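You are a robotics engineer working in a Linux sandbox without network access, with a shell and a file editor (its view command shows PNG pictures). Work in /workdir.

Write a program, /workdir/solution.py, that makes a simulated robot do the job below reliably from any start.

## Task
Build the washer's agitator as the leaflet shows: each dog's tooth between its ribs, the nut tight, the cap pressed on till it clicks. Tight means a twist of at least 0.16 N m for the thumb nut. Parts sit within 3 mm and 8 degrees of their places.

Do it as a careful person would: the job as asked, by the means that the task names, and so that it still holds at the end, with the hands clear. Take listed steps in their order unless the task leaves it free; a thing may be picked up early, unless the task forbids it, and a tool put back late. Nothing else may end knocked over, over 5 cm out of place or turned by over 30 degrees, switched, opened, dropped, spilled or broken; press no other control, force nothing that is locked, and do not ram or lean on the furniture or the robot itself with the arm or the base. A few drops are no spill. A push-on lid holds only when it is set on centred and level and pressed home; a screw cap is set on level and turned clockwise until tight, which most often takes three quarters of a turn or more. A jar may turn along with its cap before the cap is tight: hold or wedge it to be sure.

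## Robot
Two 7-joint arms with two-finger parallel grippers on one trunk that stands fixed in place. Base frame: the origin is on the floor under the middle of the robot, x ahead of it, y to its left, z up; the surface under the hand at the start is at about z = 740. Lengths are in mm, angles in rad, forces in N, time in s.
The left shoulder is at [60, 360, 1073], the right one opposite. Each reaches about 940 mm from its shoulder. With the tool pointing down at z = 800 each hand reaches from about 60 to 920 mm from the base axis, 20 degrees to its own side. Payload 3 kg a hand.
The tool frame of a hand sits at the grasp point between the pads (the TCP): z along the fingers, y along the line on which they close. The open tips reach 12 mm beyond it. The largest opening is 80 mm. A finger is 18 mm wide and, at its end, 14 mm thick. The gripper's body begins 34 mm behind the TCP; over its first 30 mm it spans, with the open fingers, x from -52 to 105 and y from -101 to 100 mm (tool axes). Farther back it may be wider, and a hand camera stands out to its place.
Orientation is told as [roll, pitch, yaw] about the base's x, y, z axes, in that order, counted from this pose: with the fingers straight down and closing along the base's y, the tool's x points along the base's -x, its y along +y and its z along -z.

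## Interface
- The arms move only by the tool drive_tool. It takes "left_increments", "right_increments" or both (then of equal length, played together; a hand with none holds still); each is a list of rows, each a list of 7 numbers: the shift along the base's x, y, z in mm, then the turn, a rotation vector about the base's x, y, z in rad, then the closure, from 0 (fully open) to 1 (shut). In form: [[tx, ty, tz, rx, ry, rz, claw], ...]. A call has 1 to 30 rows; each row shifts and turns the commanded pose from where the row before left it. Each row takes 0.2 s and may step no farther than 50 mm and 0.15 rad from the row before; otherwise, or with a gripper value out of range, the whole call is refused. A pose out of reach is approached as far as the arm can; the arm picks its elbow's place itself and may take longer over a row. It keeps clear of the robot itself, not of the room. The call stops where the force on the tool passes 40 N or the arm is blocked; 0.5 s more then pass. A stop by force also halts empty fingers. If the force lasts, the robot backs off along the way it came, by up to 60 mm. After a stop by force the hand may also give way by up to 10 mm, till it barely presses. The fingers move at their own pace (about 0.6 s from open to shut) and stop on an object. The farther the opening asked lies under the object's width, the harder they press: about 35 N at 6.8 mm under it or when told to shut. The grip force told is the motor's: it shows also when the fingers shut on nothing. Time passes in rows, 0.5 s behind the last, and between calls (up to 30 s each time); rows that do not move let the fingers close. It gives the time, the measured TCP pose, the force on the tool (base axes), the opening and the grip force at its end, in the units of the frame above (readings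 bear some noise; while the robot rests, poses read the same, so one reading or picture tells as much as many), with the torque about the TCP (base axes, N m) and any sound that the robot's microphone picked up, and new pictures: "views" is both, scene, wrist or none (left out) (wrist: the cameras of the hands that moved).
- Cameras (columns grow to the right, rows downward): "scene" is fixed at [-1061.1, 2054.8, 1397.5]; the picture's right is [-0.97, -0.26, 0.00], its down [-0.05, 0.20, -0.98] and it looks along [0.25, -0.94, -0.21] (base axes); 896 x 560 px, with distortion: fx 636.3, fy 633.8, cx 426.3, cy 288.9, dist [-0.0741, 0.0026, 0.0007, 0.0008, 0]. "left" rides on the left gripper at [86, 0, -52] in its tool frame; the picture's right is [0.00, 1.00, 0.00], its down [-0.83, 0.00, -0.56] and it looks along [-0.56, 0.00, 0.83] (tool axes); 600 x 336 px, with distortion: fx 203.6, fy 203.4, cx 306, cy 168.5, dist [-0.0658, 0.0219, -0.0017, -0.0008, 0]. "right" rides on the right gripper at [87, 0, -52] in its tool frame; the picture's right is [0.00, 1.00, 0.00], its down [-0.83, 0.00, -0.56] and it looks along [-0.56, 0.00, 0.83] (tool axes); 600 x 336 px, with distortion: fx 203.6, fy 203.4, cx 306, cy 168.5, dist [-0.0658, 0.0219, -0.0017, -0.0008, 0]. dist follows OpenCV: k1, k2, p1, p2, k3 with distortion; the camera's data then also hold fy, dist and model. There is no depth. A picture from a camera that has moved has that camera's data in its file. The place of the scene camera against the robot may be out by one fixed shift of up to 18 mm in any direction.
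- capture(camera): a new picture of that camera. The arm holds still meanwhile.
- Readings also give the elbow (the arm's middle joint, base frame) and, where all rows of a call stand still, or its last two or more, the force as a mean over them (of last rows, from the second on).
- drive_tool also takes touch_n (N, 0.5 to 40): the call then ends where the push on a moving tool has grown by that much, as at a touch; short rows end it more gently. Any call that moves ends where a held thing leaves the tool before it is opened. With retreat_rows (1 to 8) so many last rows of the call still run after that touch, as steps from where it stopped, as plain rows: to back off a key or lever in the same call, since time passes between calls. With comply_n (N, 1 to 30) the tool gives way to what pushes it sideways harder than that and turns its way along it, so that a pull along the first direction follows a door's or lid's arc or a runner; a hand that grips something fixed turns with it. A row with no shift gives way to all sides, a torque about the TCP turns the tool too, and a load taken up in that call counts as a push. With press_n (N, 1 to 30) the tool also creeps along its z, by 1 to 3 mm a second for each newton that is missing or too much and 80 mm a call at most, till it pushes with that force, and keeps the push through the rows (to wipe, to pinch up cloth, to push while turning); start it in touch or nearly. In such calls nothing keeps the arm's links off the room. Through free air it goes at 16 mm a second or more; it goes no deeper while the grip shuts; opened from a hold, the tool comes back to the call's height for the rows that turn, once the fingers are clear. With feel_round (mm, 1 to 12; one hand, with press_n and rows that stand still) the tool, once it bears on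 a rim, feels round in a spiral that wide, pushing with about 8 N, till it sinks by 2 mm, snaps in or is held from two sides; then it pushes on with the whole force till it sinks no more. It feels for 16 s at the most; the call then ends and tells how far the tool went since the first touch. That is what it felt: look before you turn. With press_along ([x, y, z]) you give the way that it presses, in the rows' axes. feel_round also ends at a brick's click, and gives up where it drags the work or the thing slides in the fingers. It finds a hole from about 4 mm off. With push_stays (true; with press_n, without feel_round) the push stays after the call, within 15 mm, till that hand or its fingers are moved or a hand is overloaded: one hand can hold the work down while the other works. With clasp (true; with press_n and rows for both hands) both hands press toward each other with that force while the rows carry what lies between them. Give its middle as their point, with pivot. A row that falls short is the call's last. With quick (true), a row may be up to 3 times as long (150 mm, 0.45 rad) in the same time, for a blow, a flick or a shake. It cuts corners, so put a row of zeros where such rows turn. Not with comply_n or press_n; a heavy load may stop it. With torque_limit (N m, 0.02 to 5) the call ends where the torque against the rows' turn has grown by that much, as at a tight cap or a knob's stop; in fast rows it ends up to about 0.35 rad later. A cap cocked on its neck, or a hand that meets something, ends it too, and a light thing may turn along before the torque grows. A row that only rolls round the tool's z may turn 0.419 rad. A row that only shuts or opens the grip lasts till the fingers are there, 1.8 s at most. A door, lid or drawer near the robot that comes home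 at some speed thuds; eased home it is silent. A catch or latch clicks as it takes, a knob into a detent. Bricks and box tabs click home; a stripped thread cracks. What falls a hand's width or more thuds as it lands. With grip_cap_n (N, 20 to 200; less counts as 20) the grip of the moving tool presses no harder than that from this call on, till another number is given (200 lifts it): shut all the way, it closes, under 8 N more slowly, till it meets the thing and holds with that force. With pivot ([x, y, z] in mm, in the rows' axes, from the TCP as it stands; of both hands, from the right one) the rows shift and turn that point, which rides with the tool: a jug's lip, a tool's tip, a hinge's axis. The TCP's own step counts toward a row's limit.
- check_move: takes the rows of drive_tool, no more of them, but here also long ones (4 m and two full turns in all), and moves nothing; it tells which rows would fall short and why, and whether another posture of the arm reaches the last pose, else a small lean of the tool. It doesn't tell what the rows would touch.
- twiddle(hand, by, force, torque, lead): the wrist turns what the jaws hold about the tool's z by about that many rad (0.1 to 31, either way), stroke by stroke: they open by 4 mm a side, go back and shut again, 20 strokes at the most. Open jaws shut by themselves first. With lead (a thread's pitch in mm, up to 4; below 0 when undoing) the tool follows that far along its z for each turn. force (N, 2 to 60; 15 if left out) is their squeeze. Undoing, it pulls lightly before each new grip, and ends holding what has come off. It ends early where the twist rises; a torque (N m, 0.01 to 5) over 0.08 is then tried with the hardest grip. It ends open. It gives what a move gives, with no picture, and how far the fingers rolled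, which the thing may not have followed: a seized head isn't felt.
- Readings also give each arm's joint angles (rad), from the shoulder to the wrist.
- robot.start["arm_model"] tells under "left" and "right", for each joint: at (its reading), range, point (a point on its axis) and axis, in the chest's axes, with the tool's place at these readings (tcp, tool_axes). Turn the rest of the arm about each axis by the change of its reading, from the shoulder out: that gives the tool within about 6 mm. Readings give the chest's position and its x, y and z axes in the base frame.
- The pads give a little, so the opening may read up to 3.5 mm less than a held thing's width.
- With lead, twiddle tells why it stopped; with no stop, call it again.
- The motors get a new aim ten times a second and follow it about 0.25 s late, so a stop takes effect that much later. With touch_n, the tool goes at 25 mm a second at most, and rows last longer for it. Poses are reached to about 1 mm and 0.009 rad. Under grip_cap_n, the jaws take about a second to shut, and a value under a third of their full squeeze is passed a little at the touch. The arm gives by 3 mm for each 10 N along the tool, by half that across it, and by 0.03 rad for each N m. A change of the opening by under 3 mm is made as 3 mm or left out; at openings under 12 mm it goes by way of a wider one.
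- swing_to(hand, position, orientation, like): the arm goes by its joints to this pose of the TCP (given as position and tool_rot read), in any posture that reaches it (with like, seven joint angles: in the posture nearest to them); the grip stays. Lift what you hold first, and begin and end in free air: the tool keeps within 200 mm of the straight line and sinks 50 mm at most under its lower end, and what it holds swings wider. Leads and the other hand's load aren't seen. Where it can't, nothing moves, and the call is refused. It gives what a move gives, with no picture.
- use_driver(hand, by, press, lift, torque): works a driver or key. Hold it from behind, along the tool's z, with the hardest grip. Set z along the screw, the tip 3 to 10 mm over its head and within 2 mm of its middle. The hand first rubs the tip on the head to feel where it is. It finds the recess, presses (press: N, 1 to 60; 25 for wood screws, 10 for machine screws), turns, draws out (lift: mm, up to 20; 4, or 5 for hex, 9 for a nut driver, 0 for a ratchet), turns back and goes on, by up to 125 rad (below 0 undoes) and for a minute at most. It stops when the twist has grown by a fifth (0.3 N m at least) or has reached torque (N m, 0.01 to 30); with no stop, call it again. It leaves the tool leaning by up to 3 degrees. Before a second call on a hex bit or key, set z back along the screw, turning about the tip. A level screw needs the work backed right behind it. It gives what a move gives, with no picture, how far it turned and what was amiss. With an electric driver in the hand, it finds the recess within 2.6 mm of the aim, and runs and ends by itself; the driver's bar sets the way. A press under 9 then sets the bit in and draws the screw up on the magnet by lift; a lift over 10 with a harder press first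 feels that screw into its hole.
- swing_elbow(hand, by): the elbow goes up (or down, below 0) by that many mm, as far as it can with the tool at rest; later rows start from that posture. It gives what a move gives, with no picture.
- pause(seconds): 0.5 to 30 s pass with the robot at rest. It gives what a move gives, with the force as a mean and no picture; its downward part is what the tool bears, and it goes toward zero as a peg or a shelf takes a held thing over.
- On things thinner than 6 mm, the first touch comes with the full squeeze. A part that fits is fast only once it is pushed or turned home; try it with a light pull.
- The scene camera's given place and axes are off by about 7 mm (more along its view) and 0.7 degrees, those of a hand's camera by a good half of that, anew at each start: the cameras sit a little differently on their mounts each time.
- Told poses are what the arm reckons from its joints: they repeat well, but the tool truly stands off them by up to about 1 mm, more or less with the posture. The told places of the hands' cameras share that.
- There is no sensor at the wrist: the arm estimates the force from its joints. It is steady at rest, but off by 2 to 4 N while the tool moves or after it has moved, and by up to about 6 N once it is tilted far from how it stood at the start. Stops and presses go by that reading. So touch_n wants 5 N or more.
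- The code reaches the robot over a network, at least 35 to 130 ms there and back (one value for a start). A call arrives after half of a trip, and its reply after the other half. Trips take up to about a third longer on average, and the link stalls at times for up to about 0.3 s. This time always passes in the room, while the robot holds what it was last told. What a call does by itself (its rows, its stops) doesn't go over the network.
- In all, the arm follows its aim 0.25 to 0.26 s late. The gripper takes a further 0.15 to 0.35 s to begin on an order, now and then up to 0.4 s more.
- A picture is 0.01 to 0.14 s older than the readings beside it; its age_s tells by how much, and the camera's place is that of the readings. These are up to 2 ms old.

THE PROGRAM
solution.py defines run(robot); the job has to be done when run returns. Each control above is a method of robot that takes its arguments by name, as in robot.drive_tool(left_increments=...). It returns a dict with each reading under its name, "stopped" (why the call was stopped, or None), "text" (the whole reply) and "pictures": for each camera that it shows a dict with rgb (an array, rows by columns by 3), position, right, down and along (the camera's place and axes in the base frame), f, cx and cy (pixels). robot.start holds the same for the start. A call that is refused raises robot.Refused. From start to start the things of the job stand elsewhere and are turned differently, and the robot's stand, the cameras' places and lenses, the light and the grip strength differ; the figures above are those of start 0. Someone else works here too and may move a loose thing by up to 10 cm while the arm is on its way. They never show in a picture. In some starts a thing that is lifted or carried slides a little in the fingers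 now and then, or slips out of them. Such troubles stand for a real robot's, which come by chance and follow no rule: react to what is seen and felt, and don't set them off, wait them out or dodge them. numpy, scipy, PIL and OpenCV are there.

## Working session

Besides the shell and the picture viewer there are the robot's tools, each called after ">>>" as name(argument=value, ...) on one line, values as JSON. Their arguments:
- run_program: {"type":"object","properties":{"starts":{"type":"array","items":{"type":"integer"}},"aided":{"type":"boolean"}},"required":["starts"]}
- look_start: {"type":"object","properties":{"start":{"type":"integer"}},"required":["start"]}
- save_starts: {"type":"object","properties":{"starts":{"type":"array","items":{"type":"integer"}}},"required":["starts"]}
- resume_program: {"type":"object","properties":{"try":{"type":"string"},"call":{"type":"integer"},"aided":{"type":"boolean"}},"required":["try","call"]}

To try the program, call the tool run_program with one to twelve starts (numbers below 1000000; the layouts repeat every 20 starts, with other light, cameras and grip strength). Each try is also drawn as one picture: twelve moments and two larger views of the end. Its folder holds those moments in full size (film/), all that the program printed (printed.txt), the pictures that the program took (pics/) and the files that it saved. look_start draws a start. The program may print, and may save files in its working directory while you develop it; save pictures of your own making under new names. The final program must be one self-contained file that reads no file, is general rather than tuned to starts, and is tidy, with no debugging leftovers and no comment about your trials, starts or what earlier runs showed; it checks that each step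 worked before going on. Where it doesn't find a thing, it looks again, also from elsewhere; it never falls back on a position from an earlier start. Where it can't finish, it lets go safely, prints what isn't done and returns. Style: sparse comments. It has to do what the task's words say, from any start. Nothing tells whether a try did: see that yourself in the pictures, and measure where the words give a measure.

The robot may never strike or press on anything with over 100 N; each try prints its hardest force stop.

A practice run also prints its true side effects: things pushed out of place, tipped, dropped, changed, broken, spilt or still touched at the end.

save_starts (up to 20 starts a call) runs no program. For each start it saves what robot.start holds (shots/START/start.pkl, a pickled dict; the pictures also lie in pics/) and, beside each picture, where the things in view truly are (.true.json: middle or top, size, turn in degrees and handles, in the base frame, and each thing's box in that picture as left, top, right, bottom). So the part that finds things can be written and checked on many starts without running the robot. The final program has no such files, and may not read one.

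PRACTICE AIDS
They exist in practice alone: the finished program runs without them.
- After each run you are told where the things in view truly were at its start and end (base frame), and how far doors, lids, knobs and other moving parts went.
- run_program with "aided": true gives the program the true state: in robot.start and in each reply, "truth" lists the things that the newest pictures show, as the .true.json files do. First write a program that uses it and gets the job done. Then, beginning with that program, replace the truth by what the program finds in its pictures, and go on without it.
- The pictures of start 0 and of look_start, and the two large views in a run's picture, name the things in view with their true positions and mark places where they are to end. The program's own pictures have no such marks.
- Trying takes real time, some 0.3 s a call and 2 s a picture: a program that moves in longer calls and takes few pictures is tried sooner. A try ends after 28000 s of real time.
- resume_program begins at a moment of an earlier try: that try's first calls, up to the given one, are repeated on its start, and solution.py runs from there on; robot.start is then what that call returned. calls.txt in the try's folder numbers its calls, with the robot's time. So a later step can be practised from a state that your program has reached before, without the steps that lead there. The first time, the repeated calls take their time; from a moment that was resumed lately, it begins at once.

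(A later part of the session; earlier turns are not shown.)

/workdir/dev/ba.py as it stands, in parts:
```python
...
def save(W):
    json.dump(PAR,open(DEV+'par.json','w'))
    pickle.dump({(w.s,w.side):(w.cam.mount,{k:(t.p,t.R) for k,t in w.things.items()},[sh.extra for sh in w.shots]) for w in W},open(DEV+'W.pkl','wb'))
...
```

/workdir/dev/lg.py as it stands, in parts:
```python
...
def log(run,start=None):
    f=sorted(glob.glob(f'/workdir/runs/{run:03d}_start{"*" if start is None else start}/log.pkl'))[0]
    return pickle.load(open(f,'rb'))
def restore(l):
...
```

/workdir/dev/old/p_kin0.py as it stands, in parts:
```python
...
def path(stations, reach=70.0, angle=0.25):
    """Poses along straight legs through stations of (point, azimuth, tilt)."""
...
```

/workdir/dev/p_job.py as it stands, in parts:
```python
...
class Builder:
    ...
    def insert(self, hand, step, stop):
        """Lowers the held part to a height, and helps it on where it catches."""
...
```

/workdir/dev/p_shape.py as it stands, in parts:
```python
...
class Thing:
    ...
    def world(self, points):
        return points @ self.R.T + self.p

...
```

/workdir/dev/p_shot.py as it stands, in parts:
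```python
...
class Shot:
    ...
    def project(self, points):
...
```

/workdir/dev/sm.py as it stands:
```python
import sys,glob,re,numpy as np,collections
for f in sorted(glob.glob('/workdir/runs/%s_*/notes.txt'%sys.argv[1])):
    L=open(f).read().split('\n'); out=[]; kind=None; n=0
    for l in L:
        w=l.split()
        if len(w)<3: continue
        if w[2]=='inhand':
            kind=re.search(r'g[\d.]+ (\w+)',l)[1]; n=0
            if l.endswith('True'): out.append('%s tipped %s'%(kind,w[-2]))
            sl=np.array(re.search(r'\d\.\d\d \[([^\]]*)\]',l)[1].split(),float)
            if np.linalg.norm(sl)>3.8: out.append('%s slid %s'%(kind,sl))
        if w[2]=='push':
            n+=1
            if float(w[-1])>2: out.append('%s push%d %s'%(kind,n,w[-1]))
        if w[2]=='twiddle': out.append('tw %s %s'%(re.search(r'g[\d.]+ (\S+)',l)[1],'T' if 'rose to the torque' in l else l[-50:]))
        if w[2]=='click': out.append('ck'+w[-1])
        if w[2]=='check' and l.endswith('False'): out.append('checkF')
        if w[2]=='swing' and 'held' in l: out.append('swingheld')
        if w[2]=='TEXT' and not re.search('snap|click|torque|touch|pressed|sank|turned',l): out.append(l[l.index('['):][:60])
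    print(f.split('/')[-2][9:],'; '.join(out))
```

>>> run_program(starts=[100,101,102,103,104,105,106,107,108,109])

```text
start 100: the program ran to its end; ended at 780 s after 369 calls; force stops 0; side effects: none; picture: runs/035_start100/film.png
truly, at the start (base frame, mm): agitator base middle [448.0, 19.0, 841.0], turned 100.0 degrees; thrust ring middle [583.0, 252.0, 748.0], turned -98.0 degrees; ratchet cam middle [589.0, 357.0, 753.0], turned -98.0 degrees; ratchet dog middle [424.0, 367.0, 753.0], turned -88.0 degrees; ratchet dog middle [413.0, 291.0, 753.0], turned -113.0 degrees; ratchet dog middle [493.0, 355.0, 753.0], turned -106.0 degrees; ratchet dog middle [482.0, 284.0, 753.0], turned -78.0 degrees; spiral auger middle [581.0, -317.0, 796.0], turned -89.0 degrees; bronze bearing middle [444.0, -244.0, 748.0], turned -89.0 degrees; thumb nut middle [420.0, -312.0, 751.0], turned -89.0 degrees; agitator cap middle [452.0, -387.0, 767.0], turned -89.0 degrees; agitator leaflet middle [843.0, -16.0, 873.0], turned -75.0 degrees; blue ratchet tray middle [508.0, 323.0, 746.0], turned -98.0 degrees; blue auger tray middle [521.0, -318.0, 746.0], turned -89.0 degrees
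truly, at the end (base frame, mm): agitator base middle [448.0, 19.0, 841.0], turned 100.0 degrees; ratchet cam middle [447.0, 19.0, 837.0], turned -80.0 degrees; ratchet dog middle [436.0, -9.0, 843.0], turned -125.0 degrees; ratchet dog middle [460.0, 47.0, 843.0], turned 57.0 degrees; ratchet dog middle [475.0, 7.0, 843.0], turned -34.0 degrees; ratchet dog middle [419.0, 31.0, 843.0], turned 144.0 degrees; spiral auger middle [448.0, 20.0, 868.0], turned -76.0 degrees; bronze bearing middle [448.0, 19.0, 924.0], turned -79.0 degrees; thumb nut middle [448.0, 19.0, 936.0], turned -67.0 degrees; agitator cap middle [448.0, 20.0, 935.0], turned -80.0 degrees
cpu 83

start 101: the program ran to its end; ended at 642 s after 325 calls; force stops 0; side effects: none; picture: runs/035_start101/film.png
truly, at the start (base frame, mm): agitator base middle [524.0, -48.0, 841.0], turned 71.0 degrees; thrust ring middle [605.0, 204.0, 748.0], turned -81.0 degrees; ratchet cam middle [579.0, 306.0, 753.0], turned -81.0 degrees; ratchet dog middle [419.0, 267.0, 753.0], turned -71.0 degrees; ratchet dog middle [431.0, 190.0, 753.0], turned -96.0 degrees; ratchet dog middle [489.0, 276.0, 753.0], turned -89.0 degrees; ratchet dog middle [499.0, 204.0, 753.0], turned -61.0 degrees; spiral auger middle [576.0, -386.0, 796.0], turned -90.0 degrees; bronze bearing middle [441.0, -310.0, 748.0], turned -90.0 degrees; thumb nut middle [416.0, -377.0, 751.0], turned -90.0 degrees; agitator cap middle [445.0, -453.0, 767.0], turned -90.0 degrees; blue auger tray middle [516.0, -385.0, 746.0], turned -90.0 degrees; agitator leaflet middle [819.0, -43.0, 873.0], turned -96.0 degrees; blue ratchet tray middle [512.0, 250.0, 746.0], turned -81.0 degrees
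truly, at the end (base frame, mm): agitator base middle [524.0, -48.0, 841.0], turned 71.0 degrees; ratchet cam middle [525.0, -49.0, 837.0], turned -109.0 degrees; ratchet dog middle [543.0, -73.0, 843.0], turned -64.0 degrees; ratchet dog middle [500.0, -67.0, 843.0], turned -156.0 degrees; ratchet dog middle [506.0, -25.0, 843.0], turned 116.0 degrees; ratchet dog middle [549.0, -30.0, 843.0], turned 26.0 degrees; spiral auger middle [525.0, -48.0, 868.0], turned -80.0 degrees; bronze bearing middle [524.0, -48.0, 924.0], turned -80.0 degrees; agitator cap middle [525.0, -48.0, 935.0], turned -79.0 degrees
#25 dog has been moved; cpu 72

start 102: the program ran to its end; ended at 692 s after 340 calls; force stops 0; side effects: none; picture: runs/035_start102/film.png
truly, at the start (base frame, mm): agitator base middle [517.0, 76.0, 841.0], turned 72.0 degrees; thrust ring middle [579.0, 362.0, 748.0], turned -93.0 degrees; ratchet cam middle [574.0, 467.0, 753.0], turned -93.0 degrees; ratchet dog middle [410.0, 462.0, 753.0], turned -83.0 degrees; ratchet dog middle [405.0, 384.0, 753.0], turned -108.0 degrees; ratchet dog middle [480.0, 456.0, 753.0], turned -101.0 degrees; ratchet dog middle [475.0, 384.0, 753.0], turned -73.0 degrees; spiral auger middle [575.0, -230.0, 796.0], turned -84.0 degrees; bronze bearing middle [432.0, -171.0, 748.0], turned -84.0 degrees; thumb nut middle [415.0, -240.0, 751.0], turned -84.0 degrees; agitator cap middle [453.0, -312.0, 767.0], turned -84.0 degrees; blue auger tray middle [515.0, -237.0, 746.0], turned -84.0 degrees; blue ratchet tray middle [497.0, 426.0, 746.0], turned -93.0 degrees; agitator leaflet middle [831.0, 142.0, 873.0], turned -81.0 degrees
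truly, at the end (base frame, mm): agitator base middle [517.0, 76.0, 841.0], turned 72.0 degrees; ratchet cam middle [517.0, 76.0, 837.0], turned -107.0 degrees; ratchet dog middle [493.0, 56.0, 843.0], turned -152.0 degrees; ratchet dog middle [536.0, 52.0, 843.0], turned -61.0 degrees; ratchet dog middle [541.0, 96.0, 843.0], turned 28.0 degrees; ratchet dog middle [498.0, 100.0, 843.0], turned 118.0 degrees; spiral auger middle [517.0, 76.0, 868.0], turned -71.0 degrees; bronze bearing middle [517.0, 77.0, 924.0], turned -71.0 degrees; agitator cap middle [517.0, 76.0, 935.0], turned -71.0 degrees
#37 grip on the dog is not right; cpu 74

start 103: the program ran to its end; ended at 648 s after 315 calls; force stops 0; side effects: none; picture: runs/035_start103/film.png
truly, at the start (base frame, mm): agitator base middle [601.0, 6.0, 841.0], turned -152.0 degrees; thrust ring middle [660.0, 232.0, 748.0], turned -91.0 degrees; ratchet cam middle [652.0, 337.0, 753.0], turned -91.0 degrees; ratchet dog middle [487.0, 325.0, 753.0], turned -81.0 degrees; ratchet dog middle [486.0, 247.0, 753.0], turned -106.0 degrees; ratchet dog middle [557.0, 322.0, 753.0], turned -99.0 degrees; ratchet dog middle [556.0, 250.0, 753.0], turned -71.0 degrees; spiral auger middle [619.0, -290.0, 796.0], turned -82.0 degrees; bronze bearing middle [475.0, -235.0, 748.0], turned -82.0 degrees; thumb nut middle [460.0, -305.0, 751.0], turned -82.0 degrees; agitator cap middle [500.0, -376.0, 767.0], turned -82.0 degrees; blue auger tray middle [560.0, -298.0, 746.0], turned -82.0 degrees; blue ratchet tray middle [576.0, 293.0, 746.0], turned -91.0 degrees; agitator leaflet middle [858.0, -28.0, 873.0], turned -89.0 degrees
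truly, at the end (base frame, mm): agitator base middle [601.0, 6.0, 841.0], turned -152.0 degrees; ratchet cam middle [600.0, 6.0, 837.0], turned -64.0 degrees; ratchet dog middle [571.0, 9.0, 843.0], turned 162.0 degrees; ratchet dog middle [630.0, 2.0, 843.0], turned -18.0 degrees; ratchet dog middle [604.0, 36.0, 843.0], turned 72.0 degrees; ratchet dog middle [597.0, -25.0, 843.0], turned -109.0 degrees; spiral auger middle [601.0, 5.0, 868.0], turned -81.0 degrees; agitator cap middle [601.0, 5.0, 935.0], turned -81.0 degrees
cpu 67

start 104: the program ran to its end; ended at 670 s after 325 calls; force stops 0; side effects: none; picture: runs/035_start104/film.png
truly, at the start (base frame, mm): agitator base middle [585.0, -55.0, 841.0], turned -3.0 degrees; thrust ring middle [635.0, 156.0, 748.0], turned -89.0 degrees; ratchet cam middle [624.0, 261.0, 753.0], turned -89.0 degrees; ratchet dog middle [460.0, 246.0, 753.0], turned -79.0 degrees; ratchet dog middle [461.0, 168.0, 753.0], turned -104.0 degrees; ratchet dog middle [530.0, 244.0, 753.0], turned -97.0 degrees; ratchet dog middle [531.0, 172.0, 753.0], turned -69.0 degrees; spiral auger middle [619.0, -314.0, 796.0], turned -83.0 degrees; bronze bearing middle [475.0, -257.0, 748.0], turned -83.0 degrees; thumb nut middle [459.0, -327.0, 751.0], turned -83.0 degrees; agitator cap middle [499.0, -398.0, 767.0], turned -83.0 degrees; blue ratchet tray middle [550.0, 215.0, 746.0], turned -89.0 degrees; blue auger tray middle [559.0, -322.0, 746.0], turned -83.0 degrees; agitator leaflet middle [859.0, -76.0, 873.0], turned -88.0 degrees
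truly, at the end (base frame, mm): agitator base middle [585.0, -55.0, 841.0], turned -3.0 degrees; ratchet cam middle [585.0, -55.0, 837.0], turned -93.0 degrees; ratchet dog middle [610.0, -73.0, 843.0], turned -48.0 degrees; ratchet dog middle [567.0, -79.0, 843.0], turned -138.0 degrees; ratchet dog middle [561.0, -37.0, 843.0], turned 134.0 degrees; ratchet dog middle [604.0, -30.0, 843.0], turned 41.0 degrees; spiral auger middle [585.0, -54.0, 868.0], turned -85.0 degrees; bronze bearing middle [585.0, -54.0, 924.0], turned -85.0 degrees; thumb nut middle [585.0, -55.0, 936.0], turned -85.0 degrees; agitator cap middle [585.0, -54.0, 935.0], turned -85.0 degrees
#20 cam has been moved; cpu 78

start 105: the program ran to its end; ended at 633 s after 317 calls; force stops 0; side effects: none; picture: runs/035_start105/film.png
truly, at the start (base frame, mm): agitator base middle [494.0, -22.0, 841.0], turned -19.0 degrees; thrust ring middle [603.0, 256.0, 748.0], turned -81.0 degrees; ratchet cam middle [577.0, 358.0, 753.0], turned -81.0 degrees; ratchet dog middle [417.0, 319.0, 753.0], turned -71.0 degrees; ratchet dog middle [429.0, 243.0, 753.0], turned -96.0 degrees; ratchet dog middle [486.0, 328.0, 753.0], turned -89.0 degrees; ratchet dog middle [497.0, 257.0, 753.0], turned -61.0 degrees; spiral auger middle [580.0, -310.0, 796.0], turned -90.0 degrees; bronze bearing middle [445.0, -234.0, 748.0], turned -90.0 degrees; thumb nut middle [420.0, -301.0, 751.0], turned -90.0 degrees; agitator cap middle [449.0, -377.0, 767.0], turned -90.0 degrees; blue ratchet tray middle [510.0, 302.0, 746.0], turned -81.0 degrees; blue auger tray middle [520.0, -310.0, 746.0], turned -90.0 degrees; agitator leaflet middle [824.0, -57.0, 873.0], turned -91.0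 degrees
truly, at the end (base frame, mm): agitator base middle [494.0, -22.0, 841.0], turned -19.0 degrees; ratchet cam middle [494.0, -22.0, 837.0], turned -109.0 degrees; ratchet dog middle [512.0, -46.0, 843.0], turned -61.0 degrees; ratchet dog middle [475.0, 2.0, 843.0], turned 116.0 degrees; ratchet dog middle [470.0, -41.0, 843.0], turned -155.0 degrees; ratchet dog middle [518.0, -4.0, 843.0], turned 26.0 degrees; spiral auger middle [494.0, -22.0, 868.0], turned -84.0 degrees; bronze bearing middle [494.0, -22.0, 924.0], turned -80.0 degrees; thumb nut middle [494.0, -22.0, 936.0], turned -78.0 degrees; agitator cap middle [494.0, -22.0, 935.0], turned -82.0 degrees
#30 dog has been moved; cpu 77

start 106: the program ran to its end; ended at 692 s after 343 calls; force stops 0; side effects: none; picture: runs/035_start106/film.png
truly, at the start (base frame, mm): agitator base middle [602.0, 47.0, 841.0], turned 97.0 degrees; thrust ring middle [628.0, 305.0, 748.0], turned -90.0 degrees; ratchet cam middle [618.0, 410.0, 753.0], turned -90.0 degrees; ratchet dog middle [454.0, 396.0, 753.0], turned -80.0 degrees; ratchet dog middle [454.0, 318.0, 753.0], turned -105.0 degrees; ratchet dog middle [524.0, 394.0, 753.0], turned -98.0 degrees; ratchet dog middle [524.0, 322.0, 753.0], turned -70.0 degrees; spiral auger middle [637.0, -222.0, 796.0], turned -91.0 degrees; bronze bearing middle [504.0, -144.0, 748.0], turned -91.0 degrees; thumb nut middle [477.0, -210.0, 751.0], turned -91.0 degrees; agitator cap middle [506.0, -287.0, 767.0], turned -91.0 degrees; blue auger tray middle [577.0, -220.0, 746.0], turned -91.0 degrees; blue ratchet tray middle [543.0, 365.0, 746.0], turned -90.0 degrees; agitator leaflet middle [893.0, 70.0, 873.0], turned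 -82.0 degrees
truly, at the end (base frame, mm): agitator base middle [602.0, 47.0, 841.0], turned 96.0 degrees; ratchet cam middle [602.0, 47.0, 837.0], turned -174.0 degrees; ratchet dog middle [616.0, 74.0, 843.0], turned 51.0 degrees; ratchet dog middle [628.0, 33.0, 843.0], turned -36.0 degrees; ratchet dog middle [588.0, 20.0, 843.0], turned -129.0 degrees; ratchet dog middle [574.0, 61.0, 843.0], turned 142.0 degrees; spiral auger middle [603.0, 47.0, 868.0], turned -85.0 degrees; bronze bearing middle [602.0, 47.0, 924.0], turned -85.0 degrees; thumb nut middle [602.0, 47.0, 936.0], turned -85.0 degrees; agitator cap middle [603.0, 47.0, 935.0], turned -85.0 degrees
#15 thrust ring is not where it was; cpu 81

start 107: the program ran to its end; ended at 668 s after 328 calls; force stops 0; side effects: none; picture: runs/035_start107/film.png
truly, at the start (base frame, mm): agitator base middle [435.0, 4.0, 841.0], turned 96.0 degrees; thrust ring middle [525.0, 250.0, 748.0], turned -97.0 degrees; ratchet cam middle [527.0, 355.0, 753.0], turned -97.0 degrees; ratchet dog middle [362.0, 360.0, 753.0], turned -87.0 degrees; ratchet dog middle [353.0, 283.0, 753.0], turned -112.0 degrees; ratchet dog middle [431.0, 350.0, 753.0], turned -105.0 degrees; ratchet dog middle [423.0, 278.0, 753.0], turned -77.0 degrees; spiral auger middle [520.0, -273.0, 796.0], turned -83.0 degrees; bronze bearing middle [377.0, -216.0, 748.0], turned -83.0 degrees; thumb nut middle [360.0, -285.0, 751.0], turned -83.0 degrees; agitator cap middle [400.0, -357.0, 767.0], turned -83.0 degrees; blue ratchet tray middle [447.0, 319.0, 746.0], turned -97.0 degrees; blue auger tray middle [461.0, -281.0, 746.0], turned -83.0 degrees; agitator leaflet middle [786.0, -88.0, 873.0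], turned -89.0 degrees
truly, at the end (base frame, mm): agitator base middle [435.0, 4.0, 841.0], turned 96.0 degrees; ratchet cam middle [435.0, 4.0, 837.0], turned -87.0 degrees; ratchet dog middle [462.0, -12.0, 843.0], turned -42.0 degrees; ratchet dog middle [409.0, 20.0, 843.0], turned 138.0 degrees; ratchet dog middle [420.0, -22.0, 843.0], turned -131.0 degrees; ratchet dog middle [451.0, 30.0, 843.0], turned 51.0 degrees; spiral auger middle [436.0, 4.0, 868.0], turned -77.0 degrees; agitator cap middle [436.0, 4.0, 935.0], turned -77.0 degrees
#25 dog has been moved; cpu 71

start 108: the program ran to its end; ended at 1140 s after 567 calls; force stops 0; side effects: none; picture: runs/035_start108/film.png
truly, at the start (base frame, mm): agitator base middle [483.0, 38.0, 841.0], turned -85.0 degrees; thrust ring middle [570.0, 250.0, 748.0], turned -96.0 degrees; ratchet cam middle [571.0, 356.0, 753.0], turned -96.0 degrees; ratchet dog middle [406.0, 359.0, 753.0], turned -86.0 degrees; ratchet dog middle [398.0, 281.0, 753.0], turned -111.0 degrees; ratchet dog middle [475.0, 350.0, 753.0], turned -104.0 degrees; ratchet dog middle [468.0, 278.0, 753.0], turned -76.0 degrees; spiral auger middle [573.0, -254.0, 796.0], turned -89.0 degrees; agitator cap middle [443.0, -323.0, 767.0], turned -89.0 degrees; blue ratchet tray middle [491.0, 319.0, 746.0], turned -96.0 degrees; agitator leaflet middle [818.0, -76.0, 873.0], turned -80.0 degrees; blue auger tray middle [513.0, -254.0, 746.0], turned -89.0 degrees
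truly, at the end (base frame, mm): agitator base middle [484.0, 38.0, 841.0], turned -85.0 degrees; ratchet cam middle [484.0, 38.0, 837.0], turned -87.0 degrees; ratchet dog middle [468.0, 12.0, 843.0], turned -134.0 degrees; ratchet dog middle [500.0, 64.0, 843.0], turned 44.0 degrees; ratchet dog middle [510.0, 22.0, 843.0], turned -42.0 degrees; ratchet dog middle [458.0, 54.0, 843.0], turned -42.0 degrees; spiral auger middle [484.0, 38.0, 868.0], turned -84.0 degrees; bronze bearing middle [483.0, 38.0, 924.0], turned -84.0 degrees; thumb nut middle [484.0, 38.0, 936.0], turned -81.0 degrees; agitator cap middle [484.0, 38.0, 935.0], turned -86.0 degrees
#43 dog has slipped out of the fingers; #77 dog does not sit on its seat; cpu 137

start 109: the program ran to its end; ended at 620 s after 311 calls; force stops 0; side effects: none; picture: runs/035_start109/film.png
truly, at the start (base frame, mm): agitator base middle [470.0, -101.0, 841.0], turned -14.0 degrees; thrust ring middle [635.0, 174.0, 748.0], turned -87.0 degrees; ratchet cam middle [620.0, 278.0, 753.0], turned -87.0 degrees; ratchet dog middle [456.0, 256.0, 753.0], turned -77.0 degrees; ratchet dog middle [460.0, 178.0, 753.0], turned -102.0 degrees; ratchet dog middle [526.0, 257.0, 753.0], turned -95.0 degrees; ratchet dog middle [530.0, 185.0, 753.0], turned -67.0 degrees; spiral auger middle [633.0, -399.0, 796.0], turned -93.0 degrees; bronze bearing middle [502.0, -317.0, 748.0], turned -93.0 degrees; thumb nut middle [474.0, -383.0, 751.0], turned -93.0 degrees; agitator cap middle [500.0, -461.0, 767.0], turned -93.0 degrees; blue ratchet tray middle [547.0, 229.0, 746.0], turned -87.0 degrees; agitator leaflet middle [871.0, -12.0, 873.0], turned -104.0 degrees; blue auger tray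 middle [573.0, -396.0, 746.0], turned -93.0 degrees
truly, at the end (base frame, mm): agitator base middle [470.0, -101.0, 841.0], turned -14.0 degrees; ratchet cam middle [470.0, -101.0, 837.0], turned -16.0 degrees; ratchet dog middle [489.0, -124.0, 843.0], turned -60.0 degrees; ratchet dog middle [450.0, -78.0, 843.0], turned 119.0 degrees; ratchet dog middle [493.0, -81.0, 843.0], turned 29.0 degrees; ratchet dog middle [446.0, -120.0, 843.0], turned -151.0 degrees; spiral auger middle [470.0, -101.0, 868.0], turned -107.0 degrees; bronze bearing middle [470.0, -101.0, 924.0], turned -107.0 degrees; agitator cap middle [470.0, -101.0, 935.0], turned -107.0 degrees
cpu 68
```

```bash
cd /workdir; awk '/slipped out/{p=1} p' runs/035_start108/notes.txt | grep -v "hunt\|fingers rolled" | head -70 | cut -c1-190; python dev/sm.py 035 | cut -c1-330
```

```text
321 #43 UPSET the dog has slipped out of the fingers
330 #43 swing left 
355 #48 check dog  cam  [-0.2  0.1  0.2] -0.40 0.40 0.81 [True, True, True, True] True
355 #48 check dog  cam  [ 0.   0.1 -3.6] -13.41 0.35 0.43 [False, False, False, False] False
355 #48 check dog  cam  [ 0.1 -0.3  0.1] 0.93 0.50 0.78 [True, True, True, True] True
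355 #48 check dog  cam  [-0.1 -0.1 -0. ] 1.59 0.52 0.78 [True, True, True, True] True
406 #55 examine [516.4 146.5 744. ] dog  [-0.2  1.  -0. ]
406 #55 grasps 1
425 #55 rescue [518.8 148.4 756.1] [34.5 32. ] 17.50 1.32 1.32
433 #55 down l[518.6 148.4 757.4] az34 g30.0 1.26
447 #56 put_down l[498.1 298.1 764.2] az30 g17.6 0.00 0.53
494 #63 examine [501.6 300.2 748.2] dog  [-0.2  1.  -0. ]
494 #63 grasps 40
507 #63 rescue [505.2 296.4 758.8] [-59.9  48. ] 24.20 0.36 0.35
514 #63 down l[506.4 295.9 758.9] az-60 g36.7 0.09
528 #64 put_down l[495.1 307.4 761.1] az-60 g23.5 -32.00 -0.68
576 #71 examine [498.3 301.6 752.4] dog  [-0. -0.  1.]
590 #73 pregrasp l[498.6 304.2 788.2] az-73 g41.7 dog 
600 #74 inhand l[459.   51.5 984. ] az-219 g24.4 dog  0.83 [-0.6  0.9  1.7] tipped dog  -0.00 -0.80 False
600 #74 aim l[459.   51.5 984. ] az-219 g24.4 cam  [-1.   0.7] 1.54
607 #75 aim l[457.8  51.7 871.6] az-218 g23.8 cam  [0.3 0.1] -0.25
611 #75 push l[457.9  51.9 858.8] az-218 g23.8 2.70
612 #75 push l[457.6  51.7 858.4] az-218 g23.8 2.30
614 #75 push l[457.6  51.7 857.8] az-218 g23.8 1.70
622 #77 check dog  cam  [-0.4 -0.1 -0.3] 4.35 1.46 0.43 [None, False] False
622 #77 UPSET the dog does not sit on its seat
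652 #82 check dog  cam  [ 0.2 -0.   0. ] 0.93 0.19 0.80 [True, True, True, True] True
652 #82 check dog  cam  [-0.2 -0.   2.6] -10.88 3.95 0.79 [True, True, True, True] False
652 #82 check dog  cam  [-0.  -0.1 -0.1] 0.36 0.26 0.79 [True, True, True, True] True
652 #82 check dog  cam  [ 0.1 -0.5  0.3] 3.96 0.55 0.80 [True, True, True, True] True
694 #89 examine [459.7  56.3 844.9] dog  [ 0.1 -0.   1. ]
694 #89 grasps 8
708 #89 rescue [456.6  54.2 849.2] [129.5   8. ] 24.20 0.15 0.15
716 #89 down l[456.6  54.3 848. ] az-230 g36.7 -1.17
729 #90 put_down l[499.4 300.1 757. ] az-180 g24.6 4.00 -0.60
778 #97 examine [497.2 301.6 752.4] dog  [-0.  0.  1.]
794 #97 swing left 
803 #99 pregrasp l[498.2 300.8 788.1] az174 g41.7 dog 
810 #100 inhand l[458.4  50.3 984.1] az140 g24.4 dog  0.82 [-0.5  0.9  2.3] tipped dog  0.03 1.06 False
810 #100 aim l[458.4  50.3 984.1] az140 g24.4 cam  [0.2 3. ] -2.76
818 #101 aim l[459.3  53.1 870.3] az138 g24.4 cam  [-1.1 -0.4] 0.51
822 #101 push l[458.8  52.4 856.2] az138 g24.4 0.63
828 #103 check dog  cam  [-0.  -0.1 -0.3] 0.50 0.57 0.84 [None, None] True
846 #105 pregrasp r[ 572.2 -253.7  866.7] az90 g72.0 auger 
854 #106 inhand r[ 474.6  110.1 1062.9] az95 g54.3 auger  0.65 [0.2 0.3 1.4] tipped auger  0.00 -0.02 False
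854 #106 aim r[ 474.6  110.1 1062.9] az95 g54.3 base  [ 2.9 -2.2] -0.03
869 #106 push r[483.8  38.  915.4] az95 g54.3 -0.45
874 #108 check auger  base  [ 0.1 -0.7  0.8] 0.00 0.62 0.67 [True, True] True
890 #110 pregrasp r[ 437.2 -179.6  780. ] az90 g48.4 bearing 
897 #111 inhand r[483.   39.  976.8] az95 g31.1 bearing  0.65 [0.  0.2 1.1] tipped bearing  0.01 -0.65 False
897 #111 aim r[483.   39.  976.8] az95 g31.1 base  [ 1. -1.] -0.09
902 #111 push r[483.8  38.2 940. ] az95 g31.1 5.31
905 #111 push r[483.8  38.6 934.2] az95 g31.1 -0.49
910 #113 check bearing  base  [-0.1  0.2  0. ] 0.00 0.31 0.78 [True, True] True
922 #115 pregrasp r[ 412.  -247.1  780.7] az150 g45.9 nut 
929 #116 inhand r[481.4  39.9 975.9] az155 g30.5 nut  0.74 [-0.6  0.5  0.9] tipped nut  -0.00 0.11 False
929 #116 aim r[481.4  39.9 975.9] az155 g30.5 base  [ 1.8 -1.2] 0.39
937 #116 push r[482.3  38.6 950.5] az156 g30.5 -0.73
1004 #116 twiddle r[483.3  38.2 947.2] az305 g47.6 4.37 None
1069 #116 twiddle r[483.4  37.4 943.8] az305 g47.3 0.97 None
1095 #116 twiddle r[483.3  37.8 943. ] az385 g46.8 0.17 the twist at the wrist rose to the torque asked for
1114 #119 pregrasp r[ 442.5 -323.1  797.6] az390 g75.6 cap 
1123 #120 inhand r[481.3  38.3 992.7] az395 g56.0 cap  0.67 [0.1 0.3 0.8] tipped cap  0.12 -3.94 True
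1123 #120 aim r[481.3  38.3 992.7] az395 g56.0 base  [ 2.4 -0.1] 0.05
1128 #120 push r[484.2  38.5 946.6] az395 g56.0 0.53
1130 #120 TEXT ['heard: snap']
1130 #120 click r[483.7  38.2 944.5] az395 g56.0 1
100 dog push1 10.57; tw 4.30 twiddle r[448.   19.2 947.6] az309 g45.6 4.30 None; tw 0.60 twiddle r[448.   18.7 943.9] az309 g45.6 0.60 None; tw 0.20 T; ck1
101 cam push1 11.56; swingheld; tw 3.70 twiddle r[524.4 -48.5 947.5] az291 g47.4 3.70 None; tw 0.60 twiddle r[524.1 -48.  944.4] az300 g47.4 0.60 None; tw 0.10 T; cap tipped -2.86; ck1
102 tw 3.11 twiddle r[516.6  75.9 946.7] az278 g46.4 3.11 None; tw -0.19 widdle r[516.4  75.7 943.4] az297 g45.6 -0.19 None; tw -0.39 T; cap tipped -2.68; ck1
103 cam push1 11.12; cam push2 11.12; cam push3 8.82; dog push1 6.01; dog push2 4.91; tw 4.93 twiddle r[600.7   5.8 947.2] az287 g45.6 4.93 None; tw 1.83 twiddle r[600.5   6.2 944.1] az286 g45.6 1.83 None; tw 1.53 T; ck1
104 dog tipped 2.44; dog push1 7.91; dog push2 7.51; auger push1 8.41; tw 4.55 twiddle r[584.6 -54.4 947.6] az-63 g46.9 4.55 None; tw 1.15 twiddle r[584.9 -54.7 944.2] az-74 g46.6 1.15 None; tw 0.45 T; cap tipped -2.48; ck1
105 tw 4.22 twiddle r[493.8 -21.7 947.7] az300 g46.4 4.22 None; tw 1.22 twiddle r[493.2 -21.6 944.7] az300 g47.2 1.22 None; tw 0.52 T; ck1
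106 dog tipped 2.39; bearing push1 4.90; tw 4.21 twiddle r[601.6  46.8 947.4] az286 g46.4 4.21 None; tw 1.41 twiddle r[602.   46.2 944.6] az295 g47.4 1.41 None; tw 1.31 T; ck1
107 dog tipped 2.88; dog push1 9.56; dog push2 8.76; dog push1 9.56; tw 3.70 twiddle r[435.1   4.1 946.1] az305 g46.8 3.70 None; tw 0.40 twiddle r[435.2   4.  942.8] az304 g45.8 0.40 None; tw -0.40 T; ck1
108 ['heard: thud', 'stopped in row 21 (left hand): the held thi; checkF; dog push1 2.70; dog push2 2.30; checkF; checkF; bearing push1 5.31; tw 4.37 twiddle r[483.3  38.2 947.2] az305 g47.6 4.37 None; tw 0.97 twiddle r[483.4  37.4 943.8] az305 g47.3 0.97 None; tw 0.17 T; cap tipped -3.94; ck1
109 cam tipped -3.33; dog push1 9.77; nut push1 4.51; nut push2 4.21; tw 4.01 ddle r[ 470.  -101.   946.1] az296 g47.5 4.01 None; tw 1.31 ddle r[ 469.5 -100.5  943.4] az296 g47.5 1.31 None; tw -0.39 T; ck1
```

```bash
cd /workdir/dev; export OMP_NUM_THREADS=1 OPENBLAS_NUM_THREADS=1; grep -B3 -A3 "not where it was" ../runs/035_start106/notes.txt | cut -c1-200; grep "inhand.*dog" ../runs/035_start108/notes.txt | cut -c1-60; cat > /tmp/v.py <<'E'
import sys; sys.path.insert(0,'/workdir/dev')
from lg import *
from PIL import Image
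L=log(35,108)
idx=[i for i,l in enumerate(L) if l['grip'] and l['grip'][0]=='dog' and 980<l['tcp'][2]<990]
print(idx)
ims=[]
for i in idx[-4:]:
    sh,room,held=restore(L[i]); u,v=sh.project(held.world(held.shape.middle)).astype(int)
    ims.append(cv2.resize(L[i]['rgb'][v-40:v+40,u-40:u+40],None,fx=4,fy=4,interpolation=cv2.INTER_CUBIC))
Image.fromarray(np.hstack(ims)).save('/tmp/a.png')
E
python /tmp/v.py
```

```text
74 #11 swing right 
81 #13 surveyed tray[543. 367.] tray[ 577. -221.] base[602.  49.] auge[ 638. -221.] cam[619. 413.] cap[ 505. -286.] ring[629. 308.] nut[ 477. -209.] bear[ 504. -143.] dog[518. 400.] dog[448. 324.] dog
116 #15 UPSET the thrust ring is not where it was
138 #19 hunt [627.6 305.5 740. ] tray[542. 365.] tray[ 578. -224.] base[602.  46.] auge[ 638. -221.] cam[618. 411.] cap[ 505. -286.] nut[ 477. -209.] bear[ 504. -143.] dog[517. 396.] dog[446. 321.] do
165 #23 examine [528.5 287.5 752.5] ring  [-0. -0.  1.]
184 #25 pregrasp l[535.  277.4 781.9] az-89 g66.0 ring 
198 #26 inhand l[470.7  14.  984.7] az-129 g24.4 dog  0.81 [
237 #32 inhand l[508.8  25.6 983.4] az-40 g24.4 dog  0.77 [1
276 #38 inhand l[497.   64.2 984.7] az50 g24.4 dog  0.85 [ 0
600 #74 inhand l[459.   51.5 984. ] az-219 g24.4 dog  0.83 [
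810 #100 inhand l[458.4  50.3 984.1] az140 g24.4 dog  0.82 [
[26, 32, 38, 74, 100]
```

View /tmp/a.png

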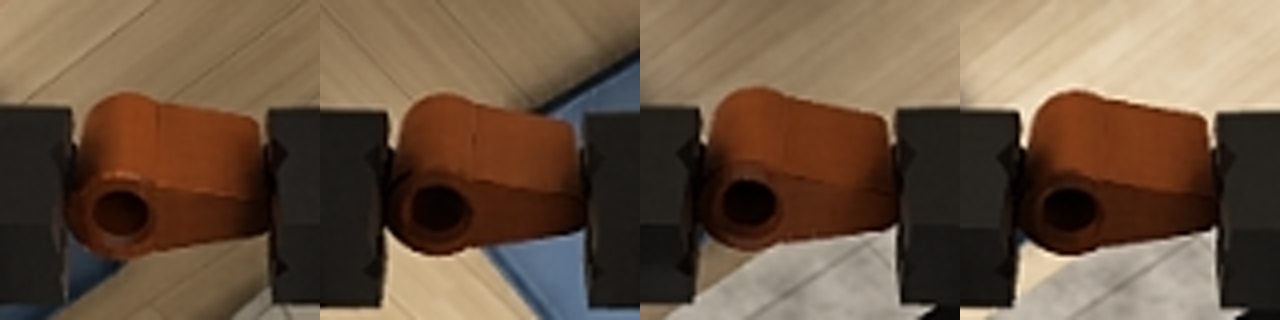

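```bash
cd /workdir/dev; export OMP_NUM_THREADS=1 OPENBLAS_NUM_THREADS=1; cat > /tmp/v.py <<'E'
import sys; sys.path.insert(0,'/workdir/dev')
from lg import *
from PIL import Image
L=log(35,108)
rows=[]
for idx in ((26,32,38,74,100),(27,33,39,75,101)):
  ims=[]
  for i in idx:
    sh,room,held=restore(L[i]); u,v=sh.project(held.world(np.array([3,0,14.]))).astype(int)
    c=L[i]['rgb'][v-26:v+26,u-26:u+26,0].astype(float); c=(c/np.percentile(c[15:40,15:45],95)).clip(0,1)**0.6*255
    ims.append(cv2.resize(c.astype(np.uint8),None,fx=5,fy=5,interpolation=cv2.INTER_LANCZOS4))
  rows.append(np.hstack(ims))
Image.fromarray(np.vstack(rows)).save('/tmp/a.png')
E
python /tmp/v.py
```

```text
(no output)
```

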